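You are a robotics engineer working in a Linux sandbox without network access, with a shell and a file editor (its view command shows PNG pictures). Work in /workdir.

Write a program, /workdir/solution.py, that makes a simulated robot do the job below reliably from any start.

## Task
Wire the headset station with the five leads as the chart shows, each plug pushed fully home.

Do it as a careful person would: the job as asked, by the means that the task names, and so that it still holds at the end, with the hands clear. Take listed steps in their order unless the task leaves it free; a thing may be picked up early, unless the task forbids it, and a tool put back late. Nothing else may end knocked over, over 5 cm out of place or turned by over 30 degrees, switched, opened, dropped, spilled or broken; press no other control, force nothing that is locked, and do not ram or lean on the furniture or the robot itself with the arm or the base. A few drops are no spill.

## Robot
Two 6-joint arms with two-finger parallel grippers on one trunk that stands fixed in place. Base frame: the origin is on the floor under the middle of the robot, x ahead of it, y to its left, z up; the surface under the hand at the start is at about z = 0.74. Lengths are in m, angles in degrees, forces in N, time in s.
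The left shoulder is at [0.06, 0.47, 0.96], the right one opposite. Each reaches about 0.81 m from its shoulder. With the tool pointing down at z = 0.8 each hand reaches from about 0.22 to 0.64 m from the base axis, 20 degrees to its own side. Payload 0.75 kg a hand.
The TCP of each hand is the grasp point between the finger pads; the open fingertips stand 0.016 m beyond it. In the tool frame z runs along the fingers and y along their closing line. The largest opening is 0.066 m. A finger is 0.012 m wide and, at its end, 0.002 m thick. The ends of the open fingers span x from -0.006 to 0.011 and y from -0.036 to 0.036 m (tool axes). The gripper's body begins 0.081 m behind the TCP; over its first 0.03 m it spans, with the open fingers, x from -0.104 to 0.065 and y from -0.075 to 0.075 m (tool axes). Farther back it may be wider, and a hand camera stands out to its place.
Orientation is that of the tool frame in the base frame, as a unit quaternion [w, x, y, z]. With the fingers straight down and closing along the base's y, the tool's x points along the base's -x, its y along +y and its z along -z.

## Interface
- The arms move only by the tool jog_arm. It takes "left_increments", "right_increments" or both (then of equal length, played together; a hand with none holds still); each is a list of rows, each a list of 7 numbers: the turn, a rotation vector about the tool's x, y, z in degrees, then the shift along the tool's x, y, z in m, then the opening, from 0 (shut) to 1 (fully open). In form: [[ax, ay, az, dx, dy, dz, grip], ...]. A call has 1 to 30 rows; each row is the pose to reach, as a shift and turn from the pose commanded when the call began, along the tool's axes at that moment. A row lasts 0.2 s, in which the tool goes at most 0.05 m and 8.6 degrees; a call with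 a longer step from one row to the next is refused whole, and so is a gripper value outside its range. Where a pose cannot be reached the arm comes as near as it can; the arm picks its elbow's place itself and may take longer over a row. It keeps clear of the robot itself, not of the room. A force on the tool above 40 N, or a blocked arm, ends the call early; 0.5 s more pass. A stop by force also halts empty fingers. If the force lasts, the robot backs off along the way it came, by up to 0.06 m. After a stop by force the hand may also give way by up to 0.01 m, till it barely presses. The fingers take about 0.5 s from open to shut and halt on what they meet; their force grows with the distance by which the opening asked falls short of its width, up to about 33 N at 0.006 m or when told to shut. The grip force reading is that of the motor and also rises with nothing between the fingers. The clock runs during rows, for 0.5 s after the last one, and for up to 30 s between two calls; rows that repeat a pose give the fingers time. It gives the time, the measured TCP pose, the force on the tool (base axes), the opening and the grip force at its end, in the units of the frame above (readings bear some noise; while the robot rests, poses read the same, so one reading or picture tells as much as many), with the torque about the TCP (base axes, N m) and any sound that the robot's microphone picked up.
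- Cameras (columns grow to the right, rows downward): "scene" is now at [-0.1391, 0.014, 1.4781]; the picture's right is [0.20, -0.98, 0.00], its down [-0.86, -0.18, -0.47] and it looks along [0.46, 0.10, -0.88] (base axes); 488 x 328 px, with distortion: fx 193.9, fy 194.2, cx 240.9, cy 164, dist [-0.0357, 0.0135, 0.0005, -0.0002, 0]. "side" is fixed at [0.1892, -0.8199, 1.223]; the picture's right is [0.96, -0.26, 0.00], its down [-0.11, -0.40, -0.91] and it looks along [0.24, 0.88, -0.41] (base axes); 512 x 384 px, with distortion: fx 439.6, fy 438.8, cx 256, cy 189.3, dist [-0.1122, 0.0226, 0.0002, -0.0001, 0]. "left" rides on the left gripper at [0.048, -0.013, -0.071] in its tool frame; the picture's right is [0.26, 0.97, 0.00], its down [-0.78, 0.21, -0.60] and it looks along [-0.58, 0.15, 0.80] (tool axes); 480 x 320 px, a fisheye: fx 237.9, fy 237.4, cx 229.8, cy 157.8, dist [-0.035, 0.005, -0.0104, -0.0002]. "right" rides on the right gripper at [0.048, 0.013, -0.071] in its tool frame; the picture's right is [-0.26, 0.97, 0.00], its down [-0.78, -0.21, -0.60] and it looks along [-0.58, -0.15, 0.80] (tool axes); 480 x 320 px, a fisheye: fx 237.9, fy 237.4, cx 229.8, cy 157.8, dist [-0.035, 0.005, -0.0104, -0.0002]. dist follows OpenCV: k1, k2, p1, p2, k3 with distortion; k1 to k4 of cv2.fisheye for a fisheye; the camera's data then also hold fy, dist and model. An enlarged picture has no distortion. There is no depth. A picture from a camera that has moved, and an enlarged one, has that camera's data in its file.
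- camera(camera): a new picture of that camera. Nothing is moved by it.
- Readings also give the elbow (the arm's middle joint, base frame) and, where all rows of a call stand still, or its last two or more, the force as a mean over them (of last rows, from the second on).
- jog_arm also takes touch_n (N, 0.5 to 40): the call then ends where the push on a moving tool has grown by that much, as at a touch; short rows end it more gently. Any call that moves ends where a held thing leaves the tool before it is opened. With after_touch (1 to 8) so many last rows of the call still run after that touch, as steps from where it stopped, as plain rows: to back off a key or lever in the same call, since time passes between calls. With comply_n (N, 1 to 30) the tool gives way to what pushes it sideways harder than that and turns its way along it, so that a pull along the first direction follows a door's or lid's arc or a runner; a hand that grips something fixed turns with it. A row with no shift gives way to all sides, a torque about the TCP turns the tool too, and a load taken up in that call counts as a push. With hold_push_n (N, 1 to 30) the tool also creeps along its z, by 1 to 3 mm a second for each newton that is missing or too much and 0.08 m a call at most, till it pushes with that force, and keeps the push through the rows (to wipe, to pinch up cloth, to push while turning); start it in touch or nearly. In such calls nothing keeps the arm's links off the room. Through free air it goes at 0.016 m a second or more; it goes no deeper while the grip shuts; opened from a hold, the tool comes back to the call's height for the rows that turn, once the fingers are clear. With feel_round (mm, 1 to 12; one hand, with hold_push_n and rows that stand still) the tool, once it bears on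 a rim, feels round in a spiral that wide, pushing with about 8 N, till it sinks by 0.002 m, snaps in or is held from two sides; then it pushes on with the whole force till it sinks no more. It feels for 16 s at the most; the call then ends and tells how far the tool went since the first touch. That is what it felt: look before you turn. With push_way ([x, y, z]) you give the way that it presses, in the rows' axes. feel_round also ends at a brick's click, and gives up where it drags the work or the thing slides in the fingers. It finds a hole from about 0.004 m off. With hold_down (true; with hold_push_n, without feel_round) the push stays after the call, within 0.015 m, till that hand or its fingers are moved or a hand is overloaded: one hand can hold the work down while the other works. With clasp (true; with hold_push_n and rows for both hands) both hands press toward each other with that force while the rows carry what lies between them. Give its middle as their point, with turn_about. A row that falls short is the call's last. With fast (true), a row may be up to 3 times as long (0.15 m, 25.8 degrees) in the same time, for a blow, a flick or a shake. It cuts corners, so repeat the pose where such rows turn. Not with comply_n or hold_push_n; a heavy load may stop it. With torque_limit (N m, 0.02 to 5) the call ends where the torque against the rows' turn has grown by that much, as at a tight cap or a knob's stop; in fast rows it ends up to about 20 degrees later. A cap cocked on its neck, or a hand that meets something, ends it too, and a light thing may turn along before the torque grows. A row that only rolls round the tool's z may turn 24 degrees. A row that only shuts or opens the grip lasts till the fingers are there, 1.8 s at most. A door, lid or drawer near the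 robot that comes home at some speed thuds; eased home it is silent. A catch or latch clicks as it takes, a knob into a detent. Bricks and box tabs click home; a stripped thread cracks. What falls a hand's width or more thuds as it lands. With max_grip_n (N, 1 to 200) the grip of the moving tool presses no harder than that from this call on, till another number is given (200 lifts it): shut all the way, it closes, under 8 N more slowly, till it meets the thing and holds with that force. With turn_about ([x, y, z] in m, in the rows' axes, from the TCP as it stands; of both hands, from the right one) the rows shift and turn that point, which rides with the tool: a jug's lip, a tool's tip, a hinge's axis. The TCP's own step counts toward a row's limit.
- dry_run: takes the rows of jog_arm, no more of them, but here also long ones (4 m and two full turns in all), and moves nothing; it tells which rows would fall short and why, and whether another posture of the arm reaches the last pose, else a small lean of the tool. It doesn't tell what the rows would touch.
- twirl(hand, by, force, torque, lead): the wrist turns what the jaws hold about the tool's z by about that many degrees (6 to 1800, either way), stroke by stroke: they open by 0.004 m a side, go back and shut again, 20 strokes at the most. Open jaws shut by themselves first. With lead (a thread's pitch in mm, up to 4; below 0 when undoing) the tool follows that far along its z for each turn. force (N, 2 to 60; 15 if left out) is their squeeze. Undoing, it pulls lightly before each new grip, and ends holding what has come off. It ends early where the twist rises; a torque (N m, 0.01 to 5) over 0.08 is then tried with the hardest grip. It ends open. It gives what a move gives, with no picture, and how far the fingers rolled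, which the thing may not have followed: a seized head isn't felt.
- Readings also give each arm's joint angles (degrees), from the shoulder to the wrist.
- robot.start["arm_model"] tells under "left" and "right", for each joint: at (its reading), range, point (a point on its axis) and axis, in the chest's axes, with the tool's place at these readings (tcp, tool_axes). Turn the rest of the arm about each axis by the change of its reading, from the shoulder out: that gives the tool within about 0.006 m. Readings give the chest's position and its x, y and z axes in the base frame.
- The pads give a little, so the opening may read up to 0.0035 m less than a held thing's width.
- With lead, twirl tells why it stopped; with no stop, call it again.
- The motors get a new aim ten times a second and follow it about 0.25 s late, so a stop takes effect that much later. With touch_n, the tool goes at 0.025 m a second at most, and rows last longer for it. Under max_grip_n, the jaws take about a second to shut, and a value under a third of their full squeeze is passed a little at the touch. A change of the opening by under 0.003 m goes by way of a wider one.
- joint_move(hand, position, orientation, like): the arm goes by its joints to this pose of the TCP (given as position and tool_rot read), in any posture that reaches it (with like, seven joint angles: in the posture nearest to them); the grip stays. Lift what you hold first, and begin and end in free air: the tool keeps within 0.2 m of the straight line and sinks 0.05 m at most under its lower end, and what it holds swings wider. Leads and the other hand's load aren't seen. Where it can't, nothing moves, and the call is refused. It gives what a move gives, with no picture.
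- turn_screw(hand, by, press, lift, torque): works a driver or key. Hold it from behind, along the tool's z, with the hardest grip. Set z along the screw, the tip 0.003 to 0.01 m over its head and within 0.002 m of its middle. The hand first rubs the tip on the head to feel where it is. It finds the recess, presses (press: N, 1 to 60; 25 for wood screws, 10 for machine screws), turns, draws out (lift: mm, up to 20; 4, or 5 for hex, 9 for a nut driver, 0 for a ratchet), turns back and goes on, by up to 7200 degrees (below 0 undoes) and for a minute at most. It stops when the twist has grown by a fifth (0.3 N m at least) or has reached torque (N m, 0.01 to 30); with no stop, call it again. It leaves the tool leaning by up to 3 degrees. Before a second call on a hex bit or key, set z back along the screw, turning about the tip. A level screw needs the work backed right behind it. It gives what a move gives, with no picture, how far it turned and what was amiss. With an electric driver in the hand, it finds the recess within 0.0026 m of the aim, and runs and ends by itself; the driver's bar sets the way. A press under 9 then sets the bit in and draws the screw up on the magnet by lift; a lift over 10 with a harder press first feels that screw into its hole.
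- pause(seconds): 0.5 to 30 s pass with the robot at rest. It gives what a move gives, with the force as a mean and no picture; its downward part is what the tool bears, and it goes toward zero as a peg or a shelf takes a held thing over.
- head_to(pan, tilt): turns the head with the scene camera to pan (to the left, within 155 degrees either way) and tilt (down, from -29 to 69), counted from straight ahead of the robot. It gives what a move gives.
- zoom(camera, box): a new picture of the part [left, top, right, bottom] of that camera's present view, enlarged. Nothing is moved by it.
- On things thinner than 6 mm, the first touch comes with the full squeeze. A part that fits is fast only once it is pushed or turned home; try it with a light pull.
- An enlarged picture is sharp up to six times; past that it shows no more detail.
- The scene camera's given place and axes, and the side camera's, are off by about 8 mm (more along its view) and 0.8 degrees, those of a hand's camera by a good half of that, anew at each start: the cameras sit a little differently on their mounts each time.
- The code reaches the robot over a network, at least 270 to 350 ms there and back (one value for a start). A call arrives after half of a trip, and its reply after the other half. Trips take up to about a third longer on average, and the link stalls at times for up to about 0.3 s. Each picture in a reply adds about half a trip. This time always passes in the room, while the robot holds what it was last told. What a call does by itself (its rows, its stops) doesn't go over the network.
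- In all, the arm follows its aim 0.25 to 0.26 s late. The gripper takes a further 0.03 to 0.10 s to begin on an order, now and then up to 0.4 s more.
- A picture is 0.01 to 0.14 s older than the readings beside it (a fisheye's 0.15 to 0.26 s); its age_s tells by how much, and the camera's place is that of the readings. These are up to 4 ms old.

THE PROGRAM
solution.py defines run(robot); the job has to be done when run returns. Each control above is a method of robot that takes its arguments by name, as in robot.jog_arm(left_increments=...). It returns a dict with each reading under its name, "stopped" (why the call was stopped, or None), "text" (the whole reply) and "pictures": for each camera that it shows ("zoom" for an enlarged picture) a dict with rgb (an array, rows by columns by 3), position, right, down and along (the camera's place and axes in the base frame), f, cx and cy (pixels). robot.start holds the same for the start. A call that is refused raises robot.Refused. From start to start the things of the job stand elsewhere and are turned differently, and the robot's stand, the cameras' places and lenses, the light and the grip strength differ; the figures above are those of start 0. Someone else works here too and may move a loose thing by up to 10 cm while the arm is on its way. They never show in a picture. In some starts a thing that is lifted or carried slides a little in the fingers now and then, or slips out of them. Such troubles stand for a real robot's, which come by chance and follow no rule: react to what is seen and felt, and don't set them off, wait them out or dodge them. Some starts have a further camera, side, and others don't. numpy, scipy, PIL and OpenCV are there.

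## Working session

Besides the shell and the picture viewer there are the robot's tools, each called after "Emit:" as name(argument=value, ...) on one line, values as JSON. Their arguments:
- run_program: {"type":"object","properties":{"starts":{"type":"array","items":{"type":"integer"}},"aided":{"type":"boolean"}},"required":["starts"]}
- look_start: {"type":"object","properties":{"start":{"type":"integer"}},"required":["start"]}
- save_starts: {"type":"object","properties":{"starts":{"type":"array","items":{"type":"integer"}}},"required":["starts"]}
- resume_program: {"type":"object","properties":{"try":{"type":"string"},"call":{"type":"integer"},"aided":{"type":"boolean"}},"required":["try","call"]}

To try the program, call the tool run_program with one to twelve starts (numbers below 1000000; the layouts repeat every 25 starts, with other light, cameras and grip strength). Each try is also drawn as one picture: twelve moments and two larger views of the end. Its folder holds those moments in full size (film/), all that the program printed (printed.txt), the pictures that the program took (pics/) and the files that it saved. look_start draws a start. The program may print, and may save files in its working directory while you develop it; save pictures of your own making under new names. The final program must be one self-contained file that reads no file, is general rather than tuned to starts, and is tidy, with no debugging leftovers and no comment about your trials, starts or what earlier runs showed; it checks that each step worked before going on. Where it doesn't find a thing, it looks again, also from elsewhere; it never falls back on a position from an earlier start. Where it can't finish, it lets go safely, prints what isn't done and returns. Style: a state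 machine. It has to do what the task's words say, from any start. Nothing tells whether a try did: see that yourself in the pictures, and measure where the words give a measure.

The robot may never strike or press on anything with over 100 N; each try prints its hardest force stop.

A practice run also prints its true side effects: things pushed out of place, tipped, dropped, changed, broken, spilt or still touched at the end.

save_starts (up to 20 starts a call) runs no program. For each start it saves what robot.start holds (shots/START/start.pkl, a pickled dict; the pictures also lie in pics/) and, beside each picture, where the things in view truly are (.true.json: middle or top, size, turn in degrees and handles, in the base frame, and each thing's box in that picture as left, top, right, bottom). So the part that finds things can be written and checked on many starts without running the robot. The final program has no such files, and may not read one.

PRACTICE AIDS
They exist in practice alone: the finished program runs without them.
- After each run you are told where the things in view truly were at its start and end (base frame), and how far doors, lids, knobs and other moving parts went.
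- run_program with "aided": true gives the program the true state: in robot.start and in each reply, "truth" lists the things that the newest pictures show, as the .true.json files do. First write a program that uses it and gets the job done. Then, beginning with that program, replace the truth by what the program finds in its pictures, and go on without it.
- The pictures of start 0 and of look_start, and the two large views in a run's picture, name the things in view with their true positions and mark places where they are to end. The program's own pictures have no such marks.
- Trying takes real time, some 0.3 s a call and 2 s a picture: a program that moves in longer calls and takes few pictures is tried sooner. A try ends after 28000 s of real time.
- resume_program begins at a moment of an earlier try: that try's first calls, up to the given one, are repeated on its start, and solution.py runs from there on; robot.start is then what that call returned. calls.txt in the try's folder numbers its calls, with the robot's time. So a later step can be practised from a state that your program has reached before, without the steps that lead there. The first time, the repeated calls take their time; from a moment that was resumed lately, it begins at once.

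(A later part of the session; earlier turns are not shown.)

```bash
cd /workdir; sed -n 1,330p src/70_wiring.py
```

```text
# ---------------------------------------------------------------------------------------------
# The job, as a state machine: each state returns the next one
# ---------------------------------------------------------------------------------------------

COLOURS = ("white", "yellow", "black", "red", "blue")
CRUISE = 0.86             # height of an empty hand's TCP on its way
CARRY = 0.812             # the same with a plug
PARTINGS = 12             # moves that may be spent on parting hooked leads
PATIENCE = 12             # setbacks before a socket is given up
MOST_FAULTS = 6           # refused calls and the like, before the job is given up
NUDGES = ((0, 0), (0, 1.2), (1.6, 0), (0, -1.6), (-1.6, 0))     # outward and up, in mm, push after push
FORCES = (8, 13, 18, 23, 28)      # N, one after the other till the plug snaps home
LOOSE_GAP = 2.2           # mm between a plug's body and the front from which it is not fully home


def parking(side):
    return aim([0.25, 0.45 * SIDE[side], 1.0], 0, 10)


class Wiring:
    def __init__(self, robot):
        self.robot = robot
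        self.hands = {side: Hand(robot, side) for side in SIDE}
        self.head = self.station = self.planner = None
        self.setbacks = Counter()                 # for each socket
        self.relays = Counter()                   # for each socket: how often its plug was put down on the way
        self.evictions = Counter()                # and how often it has made way for another lead
        self.misses = Counter()                   # and how often in a row it could not be found or taken
        self.begun = set()                        # colours
        self.mirages = []                         # plugs that a hand has looked for in vain
        self.unchecked = set()                    # filled sockets that are yet to be looked at
        self.socket = self.lying = self.plan = None
        self.make_way = ()                        # the leads whose loops the plug is to be put clear of
        self.partings = PARTINGS                  # what is left of them
        self.step = None                          # by which the plug is to be moved, to part two leads
        self.held = None                          # the pose of the plug in the tool frame
        self.sighted = None                       # which hand has last measured which socket
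        self.changes = self.pushes = 0            # of plan, and with the plug now held
        self.faults = 0

    def run(self):
        state = self.calibrate
        while state is not None and self.faults < MOST_FAULTS + 2:
            try:
                state = state()
            except (self.robot.Refused, ValueError, cv2.error) as fault:
                print(f"Fault in state {state.__name__}: {fault}")
                self.faults += 1
                state = self.recover
        for socket in CHART:
            if self.station is None or socket not in self.station.filled:
                print(f"Not done: {socket}.")

    # ----- helpers

    @property
    def hand(self):
        return self.hands[self.plan.hold.side]

    def park(self, *sides):
        for side in sides:
            hand = self.hands[side]
            if distance(hand.pose, parking(side)) > 0.03:
                hand.travel(parking(side), CRUISE, 0.045)

    def use(self, side):
        """One hand, with the other out of its way."""
        self.park(*(other for other in SIDE if other != side))
        return self.hands[side]

    def setback(self, what):
        self.setbacks[self.socket] += 1
        print(f"{self.socket}: {what}")

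    def miss(self, what):
        self.setback(what)
        self.misses[self.socket] += 1

    def open_sockets(self, colour=None):
        return [socket for socket in CHART if socket not in self.station.filled and socket.device in self.station.found
                and self.setbacks[socket] < PATIENCE and colour in (None, socket.colour)]

    def loose_plugs(self, colour):
        """For the open sockets of one lead, the plugs that the latest views of the table show for them."""
        ends = self.open_sockets(colour)
        seen = {plug: distinct([lying for table in self.planner.tables for shape in plug.shapes() for lying in table.plugs(colour, shape)
                                if all(lying.apart(mirage) > 12 * MM for mirage in self.mirages)])[:4]
                for plug in {socket.plug for socket in ends}}
        pairings = [{socket: lying for socket, lying in zip(ends, choice) if lying}
                    for choice in itertools.product(*(seen[socket.plug] + [None] for socket in ends))]
        best = max((pairing for pairing in pairings if len(distinct(pairing.values())) == len(pairing)),
                   key=lambda pairing: sum(lying.score for lying in pairing.values()))
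        return dict(zip(best, sorted(best.values(), key=lambda lying: -lying.middle[1]))) if len(seen) == 1 else best

    def make_plan(self, socket, lying, picks, make_way, keep=None):
        """The best plan for a plug that lies there, or None. A plan to keep wins where it is nearly as good."""
        if self.step is not None:
            return self.planner.relay(lying.shape, picks, *self.planner.stepped(lying, self.step))
        plans = self.planner.plans(socket, lying, picks, make_way)
        for plan in plans:
            kept = keep is not None and (plan.hold.side, plan.spot is None) == (keep.hold.side, keep.spot is None)
            plan.cost += (plan.spot is not None) * (0.6 + self.relays[socket]) - 0.5 * kept
        return min(plans, key=lambda plan: plan.cost, default=None)

    def see_front(self, hand, device, port, sure, size):
        """Looks at a port and measures the front it is in. Returns the view and the fit, None if there is none."""
        front = self.station.fronts[device]
        view = hand.look(apply(front, [0, port.y * MM, 0.004]), size)
        seated = [inverse(view.pose) @ self.station.home(socket) for socket in self.station.filled if socket.device == device]
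        with view.hiding([apply(home, box(*envelope(HDMI).T)) for home in seated], view.f / 60):
            fit = fit_face(view, device, port, inverse(view.pose) @ front, sure)
        if fit is not None:
            at_port = [0, port.y * MM, 0]
            self.station.shift(device, apply(hand.set_square(fit, front), at_port) - apply(front, at_port))
            view.pose = hand.pose @ hand.mount
        return view, fit

    def see_lying(self, shapes, size, within):
        """Measures the plug near where it is thought to lie. Returns what the view shows of the table, or None."""
        colour, thought = self.socket.colour, self.lying
        table = Tabletop(self.hand.look(thought.middle, size), self.station, 0.2)

        def rank(lying):
            return lying.score - 5 * lying.apart(thought) - 20 * max(lying.apart(thought) - within, 0)

        guesses = [thought] if len(shapes) == 1 else []
        for shape in shapes:
            likely = table.plugs(colour, shape, thought.middle)
            guesses += sorted((lying for lying in likely if lying.apart(thought) < within + 0.02), key=rank)[-3:]
        found = table.measure(colour, guesses, rank) if guesses else None
        if found is None or found.score < 0.5:
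            return None
        self.lying = found
        return table

    def see_socket(self):
        """Measures the socket past the plug in the fingers. Returns the view."""
        socket, hand = self.socket, self.hand
        view = hand.look(apply(hand.pose @ self.held, [-0.004, 0, 0]), 170)
        with view.hiding([apply(inverse(hand.mount) @ self.held, solid) for solid in plug_solids(socket.plug)], view.f / 70):
            place = fit_port(view, socket.device, socket.port, inverse(view.pose) @ self.station.fronts[socket.device])
        if place is not None:
            self.station.shift(socket.device, apply(view.pose, place) - self.station.home(socket)[:3, 3])
        return view

    def tip(self):
        """The end of the held plug, in mm: into the socket, to its left, and above it."""
        return apply(inverse(self.station.home(self.socket)) @ self.hand.pose @ self.held, [self.socket.plug.tip[0] * MM, 0, 0]) / MM

    def workable(self, held):
        """The plug's pose in the fingers, swivelled by as little as the arm needs to bring it home; or None."""
        socket, end = self.socket, ahead(self.socket.plug.tip[0])
        for pitch in (0, -2, 2, -4, 4):
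            option = held @ end @ pose(rotation=turn("y", pitch)) @ inverse(end)
            tool = self.station.home(socket) @ ahead(1) @ inverse(option)
            if self.planner.pose_cost(self.hand.side, tool, socket.plug.body[1] + 10, socket) < math.inf:
                return option
        return None

    def draw_back(self, depth):
        """Takes the held plug straight back, till its end is no deeper than that."""
        excess = self.tip()[0] - depth
        if excess > 2:
            self.hand.move(pose(-excess * MM * self.station.home(self.socket)[:3, 0]) @ self.hand.pose, 0.004, False)

    def tool_for(self, depth, left=0.0, above=0.0):
        """The tool's pose that puts the end of the held plug there."""
        return self.station.home(self.socket) @ pose(np.array([depth - self.socket.plug.tip[0], left, above]) * MM) @ inverse(self.held)

    def let_go(self):
        """Opens the fingers a little and lifts them clear."""
        hand = self.hand
        hand.grip(max(hand.opening, hand.width + 9 * MM))
        hand.move(up(22) @ hand.pose @ up(-12), 0.008, False)
        self.held = None

    def fumble(self, what):
        """A grasp has failed: another hold is to be preferred there."""
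        self.miss(what)
        self.planner.failed.append((self.lying, self.plan.hold))
        self.let_go()
        return self.survey

    # ----- states

    def calibrate(self):
        """Each hand finds out where its camera sits, from a view of its fingers against the table."""
        for side, hand in self.hands.items():
            hand.opening = FULL_OPENING
            hand.swing_to(parking(side))
            for x, y in ((0.31, 0.42), (0.36, 0.47), (0.33, 0.3)):
                hand.travel(aim([x, y * SIDE[side], 0.84], 0, -5), CRUISE)
                view = hand.look(hand.pose[:3, 3], 300)
                view.hidden[:] = 0
                mount = fit_mount(view, hand.mount, hand.width)
                if mount is not None:
                    hand.mount = mount
                    break
            self.park(side)
        return self.find_devices

    def find_devices(self):
        """The head finds the row; the hands measure each front in it."""
        for pan, tilt in ((0, 48), (0, 42), (12, 52), (-12, 52)):
            self.head = Head(self.robot, pan, tilt)
            middle = find_link_unit(self.head.wide)
            if middle is not None:
                break
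        else:
            return self.finish
        self.station = Station(middle)
        self.planner = Planner(self.station)
        link, row = DEVICES["link unit"], list(DEVICES.values())
        for device in [row[index] for index in ((2, 1, 0, 3, 4) if middle[1] > 0 else (2, 3, 4, 1, 0))] * 2:
            port = device.ports[len(device.ports) // 2]
            for shift in ((0, 0, 0), (-0.02, 0.03, 0.01), (-0.02, -0.03, 0.01), (-0.04, 0, 0.03)):
                if device not in self.station.found:
                    side, tool = self.planner.viewpoint(apply(self.station.fronts[device], [-0.01, port.y * MM, 0.01]) + shift)
                    hand = self.use(side)
                    hand.travel(tool, CRUISE)
                    self.see_front(hand, device, port, False, 250)
        if link in self.station.found:
            self.station.straighten()
            self.head.align(middle, apply(self.station.fronts[link], case(link).mean(axis=0)))
        return self.survey

    def survey(self):
        """With both hands out of the picture, the head looks over the table."""
        popped = any("pop" in hand.heard for hand in self.hands.values())
        for hand in self.hands.values():
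            hand.heard.clear()
        if popped:
            self.unchecked |= self.station.filled
        if popped or not self.open_sockets():
            return self.inspect
        self.park(*SIDE)
        y = self.station.fronts[DEVICES["link unit"]][1, 3]
        self.planner.tables = [Tabletop(self.head.look([0.41, y + shift, TABLE], 0.62), self.station, 0.275) for shift in (0.24, -0.24)]
        return self.choose if self.partings is None else self.part

    def part(self):
        """Before the wiring begins, leads that are hooked through each other are parted, plug by plug."""
        loose = {socket: lying for colour in COLOURS if self.open_sockets(colour) for socket, lying in self.loose_plugs(colour).items()}
        moves = [parting(*pair) for pair in itertools.combinations(courses(self.planner.tables, loose), 2)]
        for self.socket, self.step in filter(None, moves if self.partings > 0 else ()):
            self.lying, self.changes = loose[self.socket], 0
            self.plan = self.make_plan(self.socket, self.lying, self.planner.picks(self.lying, self.planner.tables), ())
            if self.plan is not None and self.misses[self.socket] < 3:
                self.partings -= 1
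                return self.sight_socket
        self.partings = self.step = None
        for record in (self.setbacks, self.relays, self.misses, self.begun):
            record.clear()
        return self.choose

    def choose(self):
        """Picks the next plug: one of the lead whose turn it is, or one that this lead's loop would cover."""
        colours = [colour for colour in COLOURS if self.open_sockets(colour)]
        loose = {socket: lying for colour in colours for socket, lying in self.loose_plugs(colour).items()}
        order = self.planner.lead_order(colours, loose)
        first = min(order, key=lambda colour: (sum(self.setbacks[socket] for socket in self.open_sockets(colour)) // 5,
                                               colour not in self.begun))
        in_the_way = {socket: (first, *order[:order.index(socket.colour)]) for socket, lying in loose.items()
                      if socket.colour != first and lying.score > 0.5 and self.planner.covering(first, lying.middle) > 0.4
                      and self.evictions[socket] < 3 and self.setbacks[socket] < 5}
        wanted = in_the_way or dict.fromkeys(self.open_sockets(first), ())
        plans = {socket: self.make_plan(socket, loose[socket], self.planner.picks(loose[socket], self.planner.tables), make_way)
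                 for socket, make_way in wanted.items() if socket in loose}

        def trouble(socket):
            plan, other = plans.get(socket), loose.get(partner(socket))
            if plan is None:
                return math.inf
            goal = plan.spot if wanted[socket] else self.station.home(socket)
            crosses = other is not None and (other.middle - loose[socket].middle)[1] * (goal[1, 3] - other.middle[1]) > 0
            return min(plan.cost, 1 + plan.cost / 3) + 2 * crosses + 0.7 * self.setbacks[socket]

        socket = self.socket = min(wanted, key=trouble)
        self.lying, self.plan, self.make_way, self.changes = loose.get(socket), plans.get(socket), wanted[socket], 0
        if self.misses[socket] >= (1 if self.plan is None else 3):
            return self.tug
        return self.search if self.plan is None else self.sight_socket

    def tug(self):
        """A plug that can't be had is drawn into the open by its lead."""
        self.setback("the plug is to be drawn out by its lead")
        self.misses[self.socket] = 0
        found = self.planner.tugging(self.socket, self.lying)
        if found is None:
            return self.choose
        thought, hold = found
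        hand, self.plan = self.use(hold.side), Plan(0, hold, None)
        self.planner.failed.append(found)
        hand.opening = 0.05
        for height, size in ((70, 240), (27, 170)):
            hand.travel(up(height) @ thought.pose @ hold.tool(STRETCH), CRUISE if height > 50 else 0)
            seen = Tabletop(hand.look(thought.middle, size), self.station, 0.2).stretches(self.socket.colour)
            if not seen:
                return self.survey
            thought = max(seen, key=lambda stretch: stretch.score - 30 * stretch.apart(thought))
        hand.opening = 0.018
        hand.move(up(10) @ thought.pose @ hold.tool(STRETCH), 0.006)
        hand.move(up(-5) @ thought.pose @ hold.tool(STRETCH), 0.003, False)
        hand.grip(0, 5)
        if 0.8 * MM < hand.width < 7 * MM:
            raised = up(5) @ hand.pose
            hand.follow(line(hand.pose, raised, 0.003) + line(raised, pose(-0.07 * thought.pose[:3, 0]) @ raised, 0.008), False)
            self.mirages = []
        self.let_go()
        return self.survey

    def search(self):
        """No plug is in sight, or none can be taken: the hands look over the table from above."""
        self.miss("no plug to be had in the views so far")
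        if self.setbacks[self.socket] % 2 == 0:
            self.mirages = []
        middle = self.station.fronts[DEVICES["link unit"]][1, 3]
        self.planner.tables = []
        for y in middle + np.arange(0.39, -0.4, -0.13):
            hand = self.use("left" if y > 0 else "right")
            hand.opening = FULL_OPENING
            hand.travel(aim([0.33 + 0.04 * (self.setbacks[self.socket] % 3), y, 0.92], 0, 0), CRUISE)
            self.planner.tables.append(Tabletop(hand.look([0.37, y, TABLE], 290), self.station, 0.2))
        return self.choose if self.open_sockets() else self.inspect

    def sight_socket(self):
        """The open hand measures the socket from the posture in which it will bring the plug."""
        socket, hold = self.socket, self.plan.hold
        hand = self.use(hold.side)
        if self.plan.spot is not None or self.sighted == (hold.side, socket):
```

```bash
cd /workdir; sed -n 331,600p src/70_wiring.py; cat src/90_run.py; cat exp_std.py; cat mkexp.sh
```

```text
            return self.sight_plug
        hand.opening = 0.05
        for shift in ((-0.035, 0, 0.022), (-0.05, 0, 0.04)):
            hand.travel(pose(shift) @ self.station.home(socket) @ hold.tool(socket.plug), CRUISE)
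            if any(self.see_front(hand, socket.device, socket.port, sure, 200)[1] for sure in (True, False)):
                self.sighted = (hold.side, socket)
                return self.sight_plug
        self.setback("the socket can't be made out")
        return self.survey

    def sight_plug(self):
        """From above the plug the hand measures how it lies, and the plan is made again for that."""
        hand, before = self.hand, (self.socket, self.plan.hold.side, self.plan.spot is None)
        steepness = (12, 0, 21)[self.setbacks[self.socket] % 3]
        tools = {tilt: up(70) @ levelled(self.lying.pose) @ Hold(hand.side, tilt, 0.55).tool(self.lying.shape) for tilt in TILTS}
        hand.opening = 0.06
        hand.travel(tools[min(tools, key=lambda tilt: self.planner.pose_cost(hand.side, tools[tilt], 60) + abs(tilt - steepness) / 20)], CRUISE)
        sockets = {shape: socket for socket in self.open_sockets(self.socket.colour) + [self.socket] for shape in socket.plug.shapes()}
        table = self.see_lying(list(sockets), 240, 0.11 if self.step is None else 0.02)
        if table is None:
            self.mirages.append(self.lying)
            self.miss("no such plug where it seemed to lie")
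            return self.survey
        self.socket = sockets[self.lying.shape]
        plan = self.make_plan(self.socket, self.lying, self.planner.picks(self.lying, [table]), self.make_way, self.plan)
        if plan is None:
            self.miss("the plug can't be reached")
            return self.survey
        self.plan = plan
        if before == (self.socket, plan.hold.side, plan.spot is None) or plan.hold.side == hand.side and plan.spot is not None:
            return self.grasp
        self.changes += 1
        if self.changes < 3:
            return self.sight_socket
        self.miss("no plan holds from one look to the next")
        return self.survey

    def grasp(self):
        """A last look from close above; then the fingers go down on both sides of the plug and shut."""
        shape, hand, hold = self.lying.shape, self.hand, self.plan.hold
        hand.opening = (shape.body[1] + 26) * MM
        above = up(27) @ levelled(self.lying.pose) @ Hold(hold.side, hold.tilt, max(hold.back, 0.55)).tool(shape)
        if distance(hand.pose, above) > 0.08 or np.abs(backward(hold.side, above) - hand.joints).max() > 35:
            hand.travel(above, CRUISE)
        else:
            hand.move(above, 0.012)
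        direction = self.lying.pose[:3, 0]
        table = self.see_lying([shape], 170, 0.02)
        if table is None or direction @ self.lying.pose[:3, 0] < 0.7:
            return self.fumble("the plug is no longer to be seen")
        (right, _), (left, _) = finger_gaps(table, self.lying, hold.back)
        hand.opening = (right + left) * MM
        goal = self.lying.pose @ pose([0, (left - right) / 2 * MM, 0]) @ hold.tool(shape)
        high, low = (pose(height * MM * self.lying.pose[:3, 2]) @ goal for height in (17, 11))
        for _ in range(2):
            hand.follow(line(hand.pose, high, 0.006) + line(high, low, 0.003))
            if abs((inverse(low) @ hand.pose)[1, 3]) < 2.2 * MM:
                break
        for _ in range(2):
            hand.move(goal, 0.004, False)
            if (hand.pose - goal)[2, 3] < 1.2 * MM:
                break
        if (hand.pose - goal)[2, 3] > 7 * MM:
            return self.fumble("the fingers don't get down beside the plug")
        held = squared(inverse(hand.pose) @ self.lying.pose)
        hand.grip(0, 5)
        width = hand.width / MM + 1
        felt = min(self.socket.plug.shapes(), key=lambda shape: abs(shape.body[1] - width)) if hold.back < 1 else shape
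        if not (abs(felt.body[1] - width) < 1.3 if hold.back < 1 else 1.8 < width < 10):
            return self.fumble("the fingers have not shut on the plug alone")
        if felt != shape:
            self.lying.shape = felt
            self.plan = self.make_plan(self.socket, self.lying, {hold: 0}, self.make_way) or self.plan
        if not self.make_way:
            self.begun.add(self.socket.colour)
        self.held, self.pushes, self.misses[self.socket] = held, 0, 0
        return self.lift

    def lift(self):
        """Draws the plug back from under what may lie on it and from the devices, and raises it."""
        hand = self.hand
        raised = up(5) @ hand.pose
        drawn = pose(-0.03 * levelled(raised @ self.held)[:3, 0]) @ raised
        if self.planner.pose_cost(hand.side, drawn, 20) == math.inf:
            drawn = raised
        in_lane = up(12) @ pose([min(self.station.lane() - (drawn @ self.held)[0, 3], 0), 0, 0]) @ drawn
        hand.follow(line(hand.pose, raised, 0.003) + line(raised, drawn, 0.008) + line(drawn, in_lane, 0.01), False)
        return self.carry if self.plan.spot is None else self.put_down

    def put_down(self):
        """Carries the plug to its spot on the table and lets it go there."""
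        hand, tool = self.hand, self.plan.spot @ self.plan.hold.tool(self.lying.shape)
        hand.travel(up(12) @ tool, CARRY, 0.022)
        hand.move(up(1.5) @ tool, 0.003, False)
        self.let_go()
        (self.evictions if self.make_way else self.relays)[self.socket] += 1
        self.setbacks[self.socket] += self.relays[self.socket] > 2
        self.mirages = []
        return self.survey

    def carry(self):
        """Brings the plug before its socket."""
        self.hand.travel(self.tool_for(-40, 0, 4), CARRY, 0.022)
        return self.align

    def align(self):
        """The camera measures the plug in the fingers from a little way off, and the socket from closer."""
        socket, hand = self.socket, self.hand
        self.draw_back(-36)
        hand.settle()
        hand.move(self.tool_for(-24), 0.004)
        if abs(hand.width / MM + 1 - socket.plug.body[1]) > 2.5:
            self.setback("the plug has slipped in the fingers")
            if hand.width > 2 * MM:
                return self.give_back
            self.let_go()
            return self.survey
        view = self.see_socket()
        with view.hiding([apply(inverse(view.pose) @ self.station.home(socket), port_marks(socket.port))], 2):
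            fit = fit_held(view, socket.plug, inverse(hand.mount), self.held)
        held = self.workable(self.held if fit is None else hand.mount @ fit.pose)
        if held is None or fit is None and self.pushes > 0:
            self.setback("the plug has swivelled in the fingers")
            return self.give_back
        self.held = held
        marks = apply(self.station.fronts[socket.device], face_edges(socket.device).points)

        def in_sight(left):
            return view.visible(view.project(apply(inverse(self.tool_for(-11, left) @ hand.mount), marks))).sum()

        hand.move(self.tool_for(-11, max((0, 4, -4, 8, -8), key=lambda left: min(in_sight(left), 90))), 0.003)
        self.see_socket()
        return self.push

    def push(self):
        """Enters the tip lightly; if it goes in, pushes on till the plug snaps home."""
        hand, length = self.hand, self.socket.plug.tip[0]
        outward, above = NUDGES[self.pushes]
        offset = np.array([(outward + 1.6 * math.sin(math.radians(hand.joints[0]))) * SIDE[hand.side], above + 1.2])
        self.pushes += 1
        for left_over in (2, 1, 0):
            hand.move(self.tool_for(-2, *offset), 0.003)
            if not left_over or np.linalg.norm(self.tip()[1:] - offset) < 1:
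                break
            hand.move(self.tool_for(-13, *offset), 0.004)
        depths, heard = [], len(hand.heard)

        def latched():
            return hand.heard[heard:][-1:] == ["snap"]

        for depth in (4.5, 7):
            hand.move(self.tool_for(depth, *offset), 0.002, False)
            depths.append(self.tip()[0])
        if depths[1] > 2.5 or depths[1] - depths[0] > 0.8:
            entry = self.tip()[1:]
            for newtons in FORCES:
                drift = self.tip()[1:] - entry
                if not latched() and not hand.adrift and np.linalg.norm(drift) < 4:
                    hand.press(self.tool_for(length, *(entry - drift)), self.station.home(self.socket), newtons)
        if latched():
            return self.release
        if self.pushes < len(NUDGES):
            return self.align
        self.setback("the plug doesn't go in")
        self.planner.refused.append((self.socket, self.plan.hold))
        return self.give_back

    def give_back(self):
        """The plug is put down, to be taken anew."""
        socket, hand, planner = self.socket, self.hand, self.planner
        self.draw_back(-45)
        self.lying, self.sighted = Lying(socket.plug, hand.pose @ self.held, 1.0), None
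        spots, costs = planner.spots(socket, self.lying)
        plan = planner.relay(socket.plug, {self.plan.hold: 0}, spots, costs + planner.onward(socket, spots, planner.seatings(socket)))
        self.plan = plan or Plan(0, self.plan.hold, spots[costs.argmin()])
        return self.put_down

    def release(self):
        """Eases the push and lets the seated plug go."""
        self.hand.follow([ahead(1) @ self.hand.pose], False)
        self.let_go()
        self.station.filled.add(self.socket)
        self.unchecked = set(self.station.filled)
        self.mirages = []
        return self.survey

    def inspect(self):
        """Looks, at one socket after the other, whether the plug's body lies against the front."""
        if not self.unchecked:
            return self.survey if self.open_sockets() else self.finish
        socket = self.socket = max(self.unchecked, key=lambda socket: self.station.home(socket)[1, 3])
        self.unchecked.remove(socket)
        gaps, bare = [], 0
        for shift in ((0, 0, 0), (-0.01, 0.02, 0.005), (-0.01, -0.02, 0.005), (-0.02, 0, 0.01)):
            side, tool = self.planner.viewpoint(apply(self.station.home(socket), [0.005, 0, -0.008]) + shift)
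            hand = self.use(side)
            hand.opening = 0.06
            hand.travel(tool, CRUISE - 0.03)
            view, face = self.see_front(hand, socket.device, socket.port, True, 190)
            if face is None:
                continue
            if hole_shows(view, socket.device, socket.port, face.pose):
                bare += 1
                if bare < 2:
                    continue
                self.setback("the plug has come out of its socket")
                self.station.filled.remove(socket)
                return self.inspect
            gap = seated_gap(view, socket.plug, face.pose @ pose([0, socket.port.y * MM, 0]))
            if gap is not None and gap < LOOSE_GAP:
                return self.inspect
            if gap is not None and face.share > 0.8:
                gaps.append(gap)
        if len(gaps) < 2:
            print(f"{socket}: the plug has snapped home, but can't be made out")
            return self.inspect
        self.lying = Lying(socket.plug, self.station.home(socket) @ ahead(-np.median(gaps)), 1.0)
        return self.take_out

    def take_out(self):
        """Grips a plug that is not fully home, to draw it out and push it in anew."""
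        socket, seatings = self.socket, self.planner.seatings(self.socket)
        self.setback("the plug is not fully home")
        if self.setbacks[socket] >= PATIENCE or not seatings:
            self.station.filled.remove(socket)
            return self.inspect
        self.plan = Plan(0, min(seatings, key=lambda hold: seatings[hold] + hold.cost), None)
        hand, tool = self.use(self.plan.hold.side), self.plan.hold.tool(socket.plug)
        in_socket = inverse(self.station.home(socket)) @ self.lying.pose
        hand.opening = 0.05
        hand.travel(pose([-0.02, 0, 0.035]) @ self.lying.pose @ tool, CRUISE)
        self.see_front(hand, socket.device, socket.port, True, 200)
        placed = self.station.home(socket) @ in_socket
        hand.opening = (socket.plug.body[1] + 12) * MM
        hand.follow(line(hand.pose, up(20) @ placed @ tool, 0.008) + line(up(20) @ placed @ tool, placed @ tool, 0.004), False)
        self.held, self.pushes, self.make_way = squared(inverse(hand.pose) @ placed), 0, ()
        hand.grip(0, 5)
        self.station.filled.remove(socket)
        return self.align

    def recover(self):
        """After a fault, what is held is set down where it is, and the work is taken up afresh."""
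        if self.held is not None:
            self.draw_back(-45)
            lowest = apply(self.hand.pose @ self.held, box(*envelope(self.socket.plug).T))[:, 2].min()
            self.hand.move(pose([0, 0, TABLE + 2 * MM - lowest]) @ self.hand.pose, 0.004, False)
            self.let_go()
        if self.faults >= MOST_FAULTS:
            return self.finish
        return self.survey if self.station is not None and self.station.found else self.calibrate

    def finish(self):
        """Takes the hands clear."""
        self.park(*SIDE)
        return None


def run(robot):
    Wiring(robot).run()
def run(robot):
    W=Wiring(begin(robot)); traced(W,W.calibrate,lambda W,n:n=='survey' and sum(W.setbacks.values())>=14)
cat src/*.py xlib5.py exp.py > solution.py
```

```bash
cd /workdir; python3 summ.py 031 | cut -c1-260 | head -120; cat xlib5.py
```

```text
== runs/031_start27
26: red psu DC r 21 0.75 1.41 spot [ 501 -232] lying [ 525 -314 748] -35 | down
41: yellow router LAN r 15 0.55 0.28 spot [ 498 -263] lying [ 488 -186 747] 19 | down
56: red psu DC r 15 1.27 0.80 spot [ 491 -296] lying [ 504 -229 748] 2 | down
71: white charger INPUT l 27 0.55 0.47 spot [461 19] lying [446 -38 747 ] -21 | down
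87: black mini VIDEO l 27 0.55 0.57 spot [471 -14] lying [471 63 743] 5 | down
103: white charger INPUT l 27 1.65 1.27 spot [455 -48] lying [467 24 747] 2 | down
118: red link DC r 9 0.55 0.39 spot [ 465 -490] lying [ 477 -332 746] -20 WAY yellow | down
134: red psu DC r 6 0.55 0.58 spot [ 435 -520] lying [ 495 -289 747] 22 WAY yellow | down
151: yellow router LAN r 15 0.55 -0.16 lying [ 499 -258 746] -6 | p OK
177: yellow mini LAN r 18 0.55 -0.06 lying [ 435 -236 748] 62 | p OK
201: blue mini USB l 27 0.55 1.43 spot [ 345 -115] lying [491 175 741] 12 | down
218: blue mini USB r 21 0.75 0.04 lying [ 342 -109 742] -58 | p OK
246: blue link USB r 27 0.55 -0.27 lying [415 67 745] 74 | p OK
273: white charger INPUT l 27 0.55 1.87 lying [461 -46 749] -14 | p OK
300: white psu USB l 21 0.55 0.11 lying [398 -45 741] -90 | p OK
325: black mini VIDEO r 21 0.55 2.04 lying [468 3 745] -3 |
 !! black mini computer VIDEO: the fingers don't get down beside the plug
337: black mini VIDEO l 21 1.65 1.66 spot [420 -85] lying [475 27 745] -4 | down
352: black mini VIDEO r 18 0.75 0.19 lying [419 -73 745] -37 | p OK
379: black link VIDEO r 21 0.55 -0.32 lying [408 -37 736] 76 | p OK
408: red psu DC r 6 0.55 1.04 spot [330 50] lying [ 465 -479 748] -12 | down
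426: red psu DC l 21 0.55 -0.00 lying [339 43 749] 49 | p OK
457: red link DC l 45 0.75 0.86 lying [370 -32 742] -112 | p x
 !! red link unit DC: the plug has swivelled in the fingers give_back down
492: red link DC l 45 0.55 0.65 lying [374 -76 743] -93 | p OK g#135:0.91:-0.2 g#136:0.95:0.2 g#137:0.97:-0.3 g#138:0.96:-0.0 g#139:0.86:-0.3 g#140:0.92:-0.5 g#141:0.94:0.5 g#142:0.80:0.6 g#143:0.94:0.1 g#144:0.94:0.4
END 537 1467.9 1345.7306673526764
== runs/031_start36
26: yellow mini LAN r 21 0.55 1.00 spot [492 -50] lying [ 509 -131 748] -32 | down
41: yellow mini LAN r 27 0.55 0.03 spot [498 -20] lying [494 -52 747] -4 | down
56: white psu USB r 21 1.65 1.46 spot [498 -64] lying [431 7 745] 30 | down
71: yellow mini LAN r 24 0.55 0.01 spot [ 499 -105] lying [494 -24 747] 11 | down
86: red link DC r 12 0.55 0.54 spot [ 465 -490] lying [ 494 -369 746] 27 WAY yellow | down
101: red psu DC r 6 0.55 0.42 spot [ 465 -430] lying [ 467 -331 746] 24 WAY yellow | down
118: yellow router LAN r 15 0.55 -0.40 lying [ 487 -154 748] -8 | p OK
148: yellow mini LAN r 18 0.55 -0.33 lying [ 442 -185 746] 59 | p OK
173: white psu USB r 21 0.55 0.26 spot [390 50] lying [502 -57 745] 8 WAY black | down
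188: white charger INPUT l 21 0.55 0.19 spot [465 50] lying [419 15 743] 8 WAY black | down
203: black mini VIDEO l 21 0.55 0.68 spot [390 -70] lying [519 168 740] 20 | down
221: black mini VIDEO r 21 0.55 -0.19 lying [385 -73 744] -52 | p OK
253: black link VIDEO l 36 0.55 1.09 lying [411 143 740] 75 | p OK
283: blue mini USB l 18 0.55 1.08 spot [390 -85] lying [520 252 745] -7 | down
300: blue link USB r 45 0.55 0.35 lying [415 143 748] 30 | p OK
329: blue mini USB r 21 0.55 -0.41 lying [ 377 -136 744] -78 | p OK
355: white psu USB l 21 0.36 0.76 lying [443 76 744] 49 | p OK
382: white charger INPUT l 18 0.55 -0.34 lying [435 63 744] -81 | p OK
406: red psu DC r 6 0.55 1.07 spot [330 50] lying [ 466 -431 747] -14 | down
424: red psu DC l 21 0.55 -0.34 lying [331 52 746] 53 | p OK
449: red link DC l 30 0.55 0.18 lying [348 -79 747] -93 | p OK g#125:0.96:-1.0 g#126:0.95:-0.1 g#127:0.97:0.1 g#128:0.96:-0.5 g#129:0.90:-0.3 g#130:0.95:0.1 g#131:0.95:0.8 g#132:0.76:-0.4 g#133:0.94:0.6 g#134:0.94:-0.6
END 494 1328.4 1191.7393546104431
== runs/031_start49
26: black mini VIDEO l 39 0.75 1.95 spot [449 60] lying [495 140 743] 24 | down
42: white charger INPUT l 21 0.55 0.26 spot [442 94] lying [433 15 746] -21 | down
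58: black mini VIDEO l 21 0.55 0.29 spot [443 127] lying [459 60 745] 2 | down
74: blue link USB l 3 0.55 0.55 spot [420 395] lying [411 338 744] -23 WAY white | down
89: blue mini USB l 3 0.55 0.83 spot [420 440] lying [391 293 745 ] -21 WAY white | down
106: white charger INPUT l 15 0.55 -0.25 lying [446 95 746] 10 | p OK
133: white psu USB l 15 0.55 -0.38 lying [383 68 743] -69 | p OK
157: red link DC r 6 0.55 0.41 spot [ 420 -385] lying [ 395 -231 748] -5 WAY yellow | down
173: red psu DC r 12 0.55 0.50 spot [330 80] lying [ 396 -175 749] 37 WAY yellow | down
189: red link DC r 27 0.55 0.61 spot [ 345 -385] lying [ 353 -232 747] -52 WAY yellow | down
206: yellow router LAN r 15 0.55 -0.33 lying [ 449 -131 749] 6 | p OK
232: yellow mini LAN r 15 0.55 -0.22 lying [ 402 -158 749] 51 | p OK
257: red psu DC r 9 0.55 0.26 spot [ 390 -205] lying [ 359 -142 749] 42 WAY black | down
272: black mini VIDEO l 21 1.65 1.65 spot [420 -85] lying [440 142 747] 13 | down
289: black link VIDEO l 21 0.55 -0.48 lying [426 166 742] 32 | p OK
319: black mini VIDEO r 21 0.55 -0.41 lying [420 -71 745] -28 | p OK
348: red psu DC r 9 0.55 0.97 spot [345 50] lying [ 390 -206 749 ] 9 | down
366: red psu DC l 18 0.55 -0.37 lying [349 37 748] 45 | p OK
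391: red link DC l 18 0.55 -0.29 lying [301 -26 746] -87 | p OK
419: blue mini USB l 3 0.55 1.55 spot [330 5] lying [418 391 744] -23 | down
436: blue link USB r 18 0.55 0.53 lying [330 13 744] -45 | p OK
466: blue mini USB r 33 0.55 0.74 lying [288 161 747] 95 | p OK g#127:0.96:-0.1 g#128:0.95:-0.3 g#129:0.97:0.0 g#130:0.96:1.3 g#131:0.82:-0.1 g#132:0.95:0.5 g#133:0.95:1.3 g#134:0.80:0.4 g#135:0.94:0.3 g#136:0.94:0.2
END 509 1372.3 1223.8850219249725
== runs/031_start52
26: red psu DC r 21 0.75 1.86 spot [ 493 -234] lying [ 527 -315 747] -35 | down
41: yellow router LAN r 15 0.55 0.02 spot [ 500 -265] lying [ 480 -187 748] 19 | down
56: red psu DC r 15 0.55 0.04 spot [ 488 -295] lying [ 496 -231 748] -0 | down
72: white charger INPUT l 27 0.55 0.09 spot [463 21] lying [447 -39 744 ] -21 | down
87: black mini VIDEO l 27 0.55 0.05 spot [471 -14] lying [464 62 748] 4 | down
103: white charger INPUT l 33 0.55 0.40 spot [451 -48] lying [468 25 745] -0 | down
119: red link DC r 9 0.55 0.37 spot [ 465 -490] lying [ 470 -325 747] -20 WAY yellow | down
134: red psu DC r 6 0.55 0.45 spot [ 330 -160] lying [ 489 -284 749] 26 WAY yellow | down
150: red link DC r 3 0.55 0.43 spot [ 450 -475] lying [ 411 -403 746] -32 WAY yellow | down
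167: yellow router LAN r 15 0.55 -0.38 lying [ 503 -259 747] -6 | p OK
194: yellow mini LAN r 18 0.55 -0.30 lying [ 434 -236 749] 62 | p OK
217: blue mini USB l 24 0.55 0.64 spot [ 345 -100] lying [487 174 747 ] 12 | down
235: blue mini USB r 21 0.55 0.05 lying [341 -94 743] -55 | p OK
260: blue link USB r 27 0.55 -0.33 lying [415 69 748] 74 | p OK
287: white charger INPUT l 24 0.55 0.50 lying [460 -46 744] -21 | p OK
316: white psu USB l 21 0.55 0.05 lying [400 -49 740] -83 | p OK
345: black mini VIDEO r 24 0.55 1.69 lying [468 12 746] -4 |
 !! black mini computer VIDEO: the fingers don't get down beside the plug
360: black mini VIDEO l 21 1.65 1.67 spot [420 -85] lying [472 36 742] -6 | down
377: black link VIDEO r 36 0.75 -0.10 lying [456 17 746] 10 | p OK
406: black mini VIDEO r 18 0.55 -0.06 lying [ 465 -124 745] -36 |
 !! black mini computer VIDEO: the fingers have not shut on the plug alone
418: black mini VIDEO r 24 0.75 0.01 lying [ 483 -148 745 ] -48 | POP p OK g#119:0.96:0.6 g#120:0.95:-0.8 g#121:0.84:0.6
 !! blue link unit USB: the plug has come out of its socket g#124:0.93:0.7 g#125:0.89:-0.7 g#126:0.93:0.7 g#127:0.93:-0.0
468: blue link USB r 27 0.75 0.61 lying [ 521 -257 745] -19 | POP x p p OK g#137:0.96:0.7 g#138:0.95:-0.7 g#139:0.70:0.7 g#140:0.95:0.1 g#141:0.92:1.1
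 !! black mini computer VIDEO: the plug has come out of its socket g#144:0.93:0.6 g#145:0.93:-0.0
530: black mini VIDEO r 33 1.65 3.08 spot [ 465 -175] lying [ 531 -137 742] -6 | down
545: black mini VIDEO r 18 0.55 -0.49 lying [ 499 -167 743] -30 | p OK
573: red psu DC r 6 0.55 1.04 spot [330 50] lying [ 332 -200 749] 78 | down
591: red psu DC l 21 0.55 -0.25 lying [343 50 737] 50 | p OK
618: red link DC r 30 0.55 0.54 lying [ 335 -129 747] -96 | p OK g#175:0.96:0.7 g#176:0.95:-0.7 g#177:0.96:-0.5 g#178:0.96:-0.6 g#179:0.86:0.8 g#180:0.92:1.2 g#181:0.90:1.1 g#182:0.83:-0.7 g#183:0.93:0.7 g#184:0.93:0.0
END 665 1790.6 1671.1627008914948
== runs/031_start73
26: white charger INPUT l 21 0.55 0.75 spot [443 109] lying [439 27 742] -39 | down
42: black mini VIDEO l 18 0.55 0.01 spot [446 73] lying [405 213 745 ] 24 | down
58: white charger INPUT l 21 0.55 0.25 spot [429 37] lying [444 108 741] -10 | down
74: blue link USB l 0 0.55 0.44 spot [420 455] lying [389 344 742] -12 WAY white | down
89: blue mini USB l 3 0.55 0.53 spot [420 500] lying [380 291 742] -33 WAY white | down
106: white charger INPUT l 15 0.55 -0.28 lying [431 36 742] -22 | p OK
131: white psu USB l 15 0.55 -0.12 lying [358 97 742] -84 | p OK
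156: red link DC r 6 0.55 0.36 spot [ 420 -340] lying [ 419 -244 749] 29 WAY yellow | down
171: red psu DC r 6 0.55 0.45 spot [ 420 -385] lying [ 391 -206 749] 27 WAY yellow | down
188: yellow router LAN r 15 0.55 -0.40 lying [ 449 -118 749] 37 | p OK
215: yellow mini LAN r 18 0.55 -0.41 lying [418 -79 749] 51 | p OK
240: black mini VIDEO l 21 0.55 0.51 spot [390 -70] lying [446 145 744] 3 | down


# ======================= dev logging =======================
import pickle, os, time, sys
np.set_printoptions(precision=1,suppress=True,linewidth=200)
def six(T): return step_of(T)/spread(1,1)
def say(*a):
    with open('out.txt','a') as f: print(*a,file=f)
_print=print
def print(*a,**k):
    if 'file' not in k: say('!!',*a)
    _print(*a,**k)
G={}
class Spy:
    def __init__(s,robot): s.r=robot; s.start=robot.start; s.Refused=robot.Refused; s.n=0; s.calls=0; s.truth=robot.start.get('truth'); s.last=robot.start; s.tag=''; s.fn=None
    def __getattr__(s,name):
        f=getattr(s.r,name)
        def call(**kw):
            r=f(**kw); s.calls+=1
            if name=='zoom':
                s.n+=1; os.makedirs('v',exist_ok=True); s.truth=r.get('truth'); s.fn=f'v/{s.n:03d}_{kw["camera"][0]}_{s.tag}'; s.pic=r['pictures']['zoom']
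                cv2.imwrite(s.fn+'.jpg',s.pic['rgb'][:,:,::-1],[1,96]); G['over']=None
            elif 'left_position' in r: s.last=r
            ex=[l for l in r['text'].split('\n') if 'heard' in l or 'reach' in l or 'stop' in l and not l.startswith('stops so')]
            if ex or r.get('stopped'): say('   >>',s.calls,name,r.get('stopped'),ex)
            return r
        return call
def overlay(view,P,col):
    R=G['R']
    if G.get('over') is None: G['over']=np.clip(view.rgb*1.4,0,255).astype(np.uint8)[...,::-1].copy()
    for u,w in view.project(P):
        if abs(u)<5000 and abs(w)<5000: cv2.circle(G['over'],(int(u*16),int(w*16)),8,col,-1,cv2.LINE_AA,4)
    cv2.imwrite(R.fn+'_o.jpg',G['over'],[1,92])
def keep(name,view,*args):
    v={k:x for k,x in vars(view).items() if k not in('rgb','smooth','grey','hidden')}; v['hidden']=np.packbits(view.hidden>0)
    with open(G['R'].fn+'.pkl','ab') as f: pickle.dump((name,v,[getattr(a,'name',getattr(a,'label',a)) for a in args],G['R'].truth),f)
def wrap(name,after):
    f=globals()[name]
    def g(*a,**k):
        r=f(*a,**k)
        try: after(r,*a,**k)
        except Exception as e: say('logfail',name,repr(e))
        return r
    globals()[name]=g
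def _face(r,view,device,port,starts,expected,sigma):
    keep('face',view,device,port,expected,sigma); at=pose([0,port.y*MM,0])
    say('     face',G['R'].n,device.name,port.label,'%.2f'%r.share,r.count,'d',six(inverse(expected@at)@r.pose@at),'sg',r.sigma/spread(1,1),'at',six(view.pose@r.pose@at)); overlay(view,apply(r.pose,face_edges(device).points[::2]),(0,255,0))
wrap('fit_round_port',_face)
def _best(r,fits): G['best']=r
wrap('best_fit',_best)
def _pl(r,*a): G['best']=r
wrap('fit_plug',_pl)
def near_truth(plug,P):
    T=[t for t in (G['R'].truth or []) if 'plug' in t['name']]
    if not T: return ''
    m=apply(P,[(plug.tip[0]-BOOT[0]-plug.body[0])/2*MM,0,0]); t=min(T,key=lambda t:np.linalg.norm(m-t['centre']))
    return f"true {t['name']} d{(m-t['centre'])/MM} yaw {wrapped(heading(P)-t['yaw']-90):.0f} tilt {t['tilt']}"
def _see_lying(f):
    def g(W,shapes,size,within):
        G['meas']=[]; thought=W.lying; t=f(W,shapes,size,within); R=G['R']; view=G['table'].view
        keep('lying2',view,W.socket.colour,[(x.name,x.tipped) for x in shapes],(thought.shape.name,thought.shape.tipped,thought.pose),within)
        l=W.lying
        say('     lying',R.n,'OK' if t else 'NO',l.shape.name+'*'*l.shape.tipped,'%.2f'%l.score,six(l.pose),near_truth(l.shape,l.pose),'|',' '.join('%s%s:%.2f>%.2f'%(m.shape.name,'*'*m.shape.tipped,a.score,m.score) for a,m in G['meas']))
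        for m in ([l] if t else [m for _,m in G['meas']]):
            P=inverse(view.pose)@m.pose; overlay(view,apply(P,plug_edges(view,m.shape,P).points),(255,0,255) if t else (0,0,255))
        return t
    return g
Wiring.see_lying=_see_lying(Wiring.see_lying)
_measure=Tabletop.measure
def measure(s,colour,guesses,rank):
    r=_measure(s,colour,guesses,rank); G['meas'].append((max(guesses,key=lambda g:g.score),r)); return r
Tabletop.measure=measure
_tinit=Tabletop.__init__
def tinit(s,view,station,nearest):
    _tinit(s,view,station,nearest); G['table']=s; s.fn=G['R'].fn
    keep('table',view,{d.name:f for d,f in station.fronts.items()},[CHART.index(k) for k in station.filled],nearest)
Tabletop.__init__=tinit
_loose=Wiring.loose_plugs
def loose_plugs(W,colour):
    r=_loose(W,colour); say('     loose',colour,' '.join('%s%s(%.0f %.0f %.0f %.2f)'%(l.shape.name,'*'*l.shape.tipped,*l.middle[:2]/MM,heading(l.pose),l.score) for l in r.values())); return r
Wiring.loose_plugs=loose_plugs
_order=Planner.lead_order
def lead_order(s,colours,loose):
    r=_order(s,colours,loose); say('     order',r); return r
Planner.lead_order=lead_order
_tip=Wiring.tip
def tip(W):
    r=_tip(W)
    if G['R'].tag=='push' and G.get('lasttip')!=G['R'].calls: say('       tip',G['R'].calls,r,'F',np.array(G['R'].last[W.hand.side+'_wrist_force'])); G['lasttip']=G['R'].calls
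    return r
Wiring.tip=tip
def _held(r,view,plug,tool,held):
    f=G['best']; keep('held',view,plug,tool,held); say('     held',G['R'].n,plug.name,'%.2f'%f.share,f.count,'d',six(inverse(tool@held)@f.pose),'sg',f.sigma/spread(1,1),'OK' if r is not None else 'NO'); overlay(view,apply(f.pose,plug_edges(view,plug,f.pose).points),(255,0,255))
wrap('fit_held',_held)
def _gap(r,view,plug,home):
    f=G['best']; keep('gap',view,plug,home); say('     gap',G['R'].n,plug.name,'%.2f'%f.share,f.count,six(inverse(home)@f.pose),r); overlay(view,apply(f.pose,plug_edges(view,plug,f.pose).points),(255,0,255))
wrap('seated_gap',_gap)
wrap('fit_mount',lambda r,view,told,width: say('     mount',None if r is None else (r-told)[:3,3]/MM))
wrap('finger_gaps',lambda r,t,*a: say('     gaps',np.round(r,2).tolist()) if G['R'].tag=='grasp' else None)
_follow=Arm.follow
def follow(s,path,free=True,bend=0.0):
    d=_follow(s,path,free,bend)
    if G['R'].tag in G.get('verbose',('grasp','put_down','take_out','tug')): say('       move',G['R'].calls,s.side[0],'err',(s.pose-path[-1])[:3,3]/MM,six(inverse(path[-1])@s.pose)[3:],'F',np.array(G['R'].last[s.side+'_wrist_force']),'w %.1f'%(s.width/MM))
    return d
Arm.follow=follow
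def snapshot(W,name):
    def strip(o): return {k:v for k,v in vars(o).items() if k not in('robot','hands','head','tables','wide')}
    def enc(x):
        if isinstance(x,Socket): return ('#S',CHART.index(x))
        if isinstance(x,Device): return ('#D',x.name)
        if isinstance(x,Plug): return ('#P',x.name,x.tipped)
        if isinstance(x,Planner): return ('#O','Planner',enc(dict(failed=x.failed,refused=x.refused,tables=[])))
        if isinstance(x,(Station,Plan,Hold,Lying)): return ('#O',type(x).__name__,enc(vars(x)))
        if isinstance(x,dict): return ('#d',type(x).__name__,[(enc(k),enc(v)) for k,v in x.items()])
        if isinstance(x,(list,tuple,set)): return ('#l',type(x).__name__,[enc(v) for v in x])
        return x
    os.makedirs('s',exist_ok=True)
    pickle.dump(dict(W=enc(strip(W)),H={h:enc(strip(a)) for h,a in W.hands.items()},head=None if W.head is None else W.head.pose,calls=W.robot.calls,n=W.robot.n,state=name),open(f's/{W.robot.calls}.pkl','wb'))
def dec(x):
    if not(isinstance(x,tuple) and x and isinstance(x[0],str) and x[0][:1]=='#'): return x
    if x[0]=='#S': return CHART[x[1]]
    if x[0]=='#D': return DEVICES[x[1]]
    if x[0]=='#P': return {p.name:p for p in(USB_A,USB_C,HDMI,RJ45,BARREL)}[x[1]].shapes()[x[2]]
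    if x[0]=='#O': o=object.__new__(globals()[x[1]]); o.__dict__.update(dec(x[2])); return o
    if x[0]=='#d': return {'dict':dict,'Counter':Counter}[x[1]]({dec(k):dec(v) for k,v in x[2]})
    return {'list':list,'tuple':tuple,'set':set}[x[1]](dec(v) for v in x[2])
def restore(R,f,cls=None):
    d=pickle.load(open(f,'rb')); s0=pickle.load(open(os.path.dirname(f)+'/start.pkl','rb')); R.start=s0
    W=(cls or Wiring)(R); W.__dict__.update(dec(d['W']))
    for h in SIDE: W.hands[h].__dict__.update(dec(d['H'][h]))
    if W.planner: W.planner.station=W.station
    if d['head'] is not None: W.head=Head.__new__(Head); W.head.robot=R; W.head.pose=d['head']
    R.calls=d['calls']; R.n=d['n']; return W,getattr(W,d['state'])
def traced(W,state,stop=lambda W,name:False):
    R=W.robot; t0=time.time(); os.makedirs('s',exist_ok=True); pickle.dump(R.start,open('s/start.pkl','wb'))
    while state is not None:
        name=state.__name__; R.tag=name; snapshot(W,name)
        if stop(W,name): break
        info=''
        if name in('sight_socket','grasp'): info=f"{W.socket} {W.plan.hold} cost {W.plan.cost:.2f} spot {None if W.plan.spot is None else W.plan.spot[:2,3]/MM} lying {W.lying.pose[:3,3]/MM} {heading(W.lying.pose):.0f}{' TIPPED'*W.lying.shape.tipped}{' WAY '+W.make_way[0] if W.make_way else ''}"
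        say(f'[{R.calls} t{R.last["clock"]:.0f} r{time.time()-t0:.0f}]',name,info)
        try: state=state()
        except Exception:
            import traceback; say('!! CRASH',traceback.format_exc()); raise
    say('END',R.calls,R.last['clock'],time.time()-t0)
def begin(robot):
    R=G['R']=Spy(robot); return R
_play=Arm.play
def play(s,poses):
    d=_play(s,poses); r=G['R'].last
    with open('moves.pkl','ab') as f: pickle.dump(dict(call=G['R'].calls,tag=G['R'].tag,side=s.side,ok=d,cmd=backward(s.side,s.command),q=s.joints,F=r[s.side+'_wrist_force'],M=r[s.side+'_moment'],mean=r.get(s.side+'_mean force')),f)
    return d
Arm.play=play

_str=Tabletop.stretches
def stretches(s,colour):
    r=_str(s,colour); say('     stretches',len(r),' '.join('(%.0f %.0f %.0f %.2f)'%(*l.middle[:2]/MM,heading(l.pose),l.score) for l in r[:6]))
    if s is G['table']:
        for l in r: overlay(s.view,apply(inverse(s.view.pose)@l.pose,box(range(-20,1,2),[0],[0])*MM),(0,int(255*l.score),255))
    return r
Tabletop.stretches=stretches
_tg=Planner.tugging
def tugging(s,socket,lying):
    r=_tg(s,socket,lying); say('     tugging',None if r is None else (r[0].middle/MM,heading(r[0].pose),r[1])); return r
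Planner.tugging=tugging

def _part(r,one,other):
    X=crossings(one,other)
    if X: say('     cross',one.colour,other.colour,[(t,(p[:2]/MM).round().tolist()) for p,t in X],'MOVE',r and (str(r[0]),r[1][:2,3]/MM,round(heading(r[1]))))
wrap('parting',_part)
```

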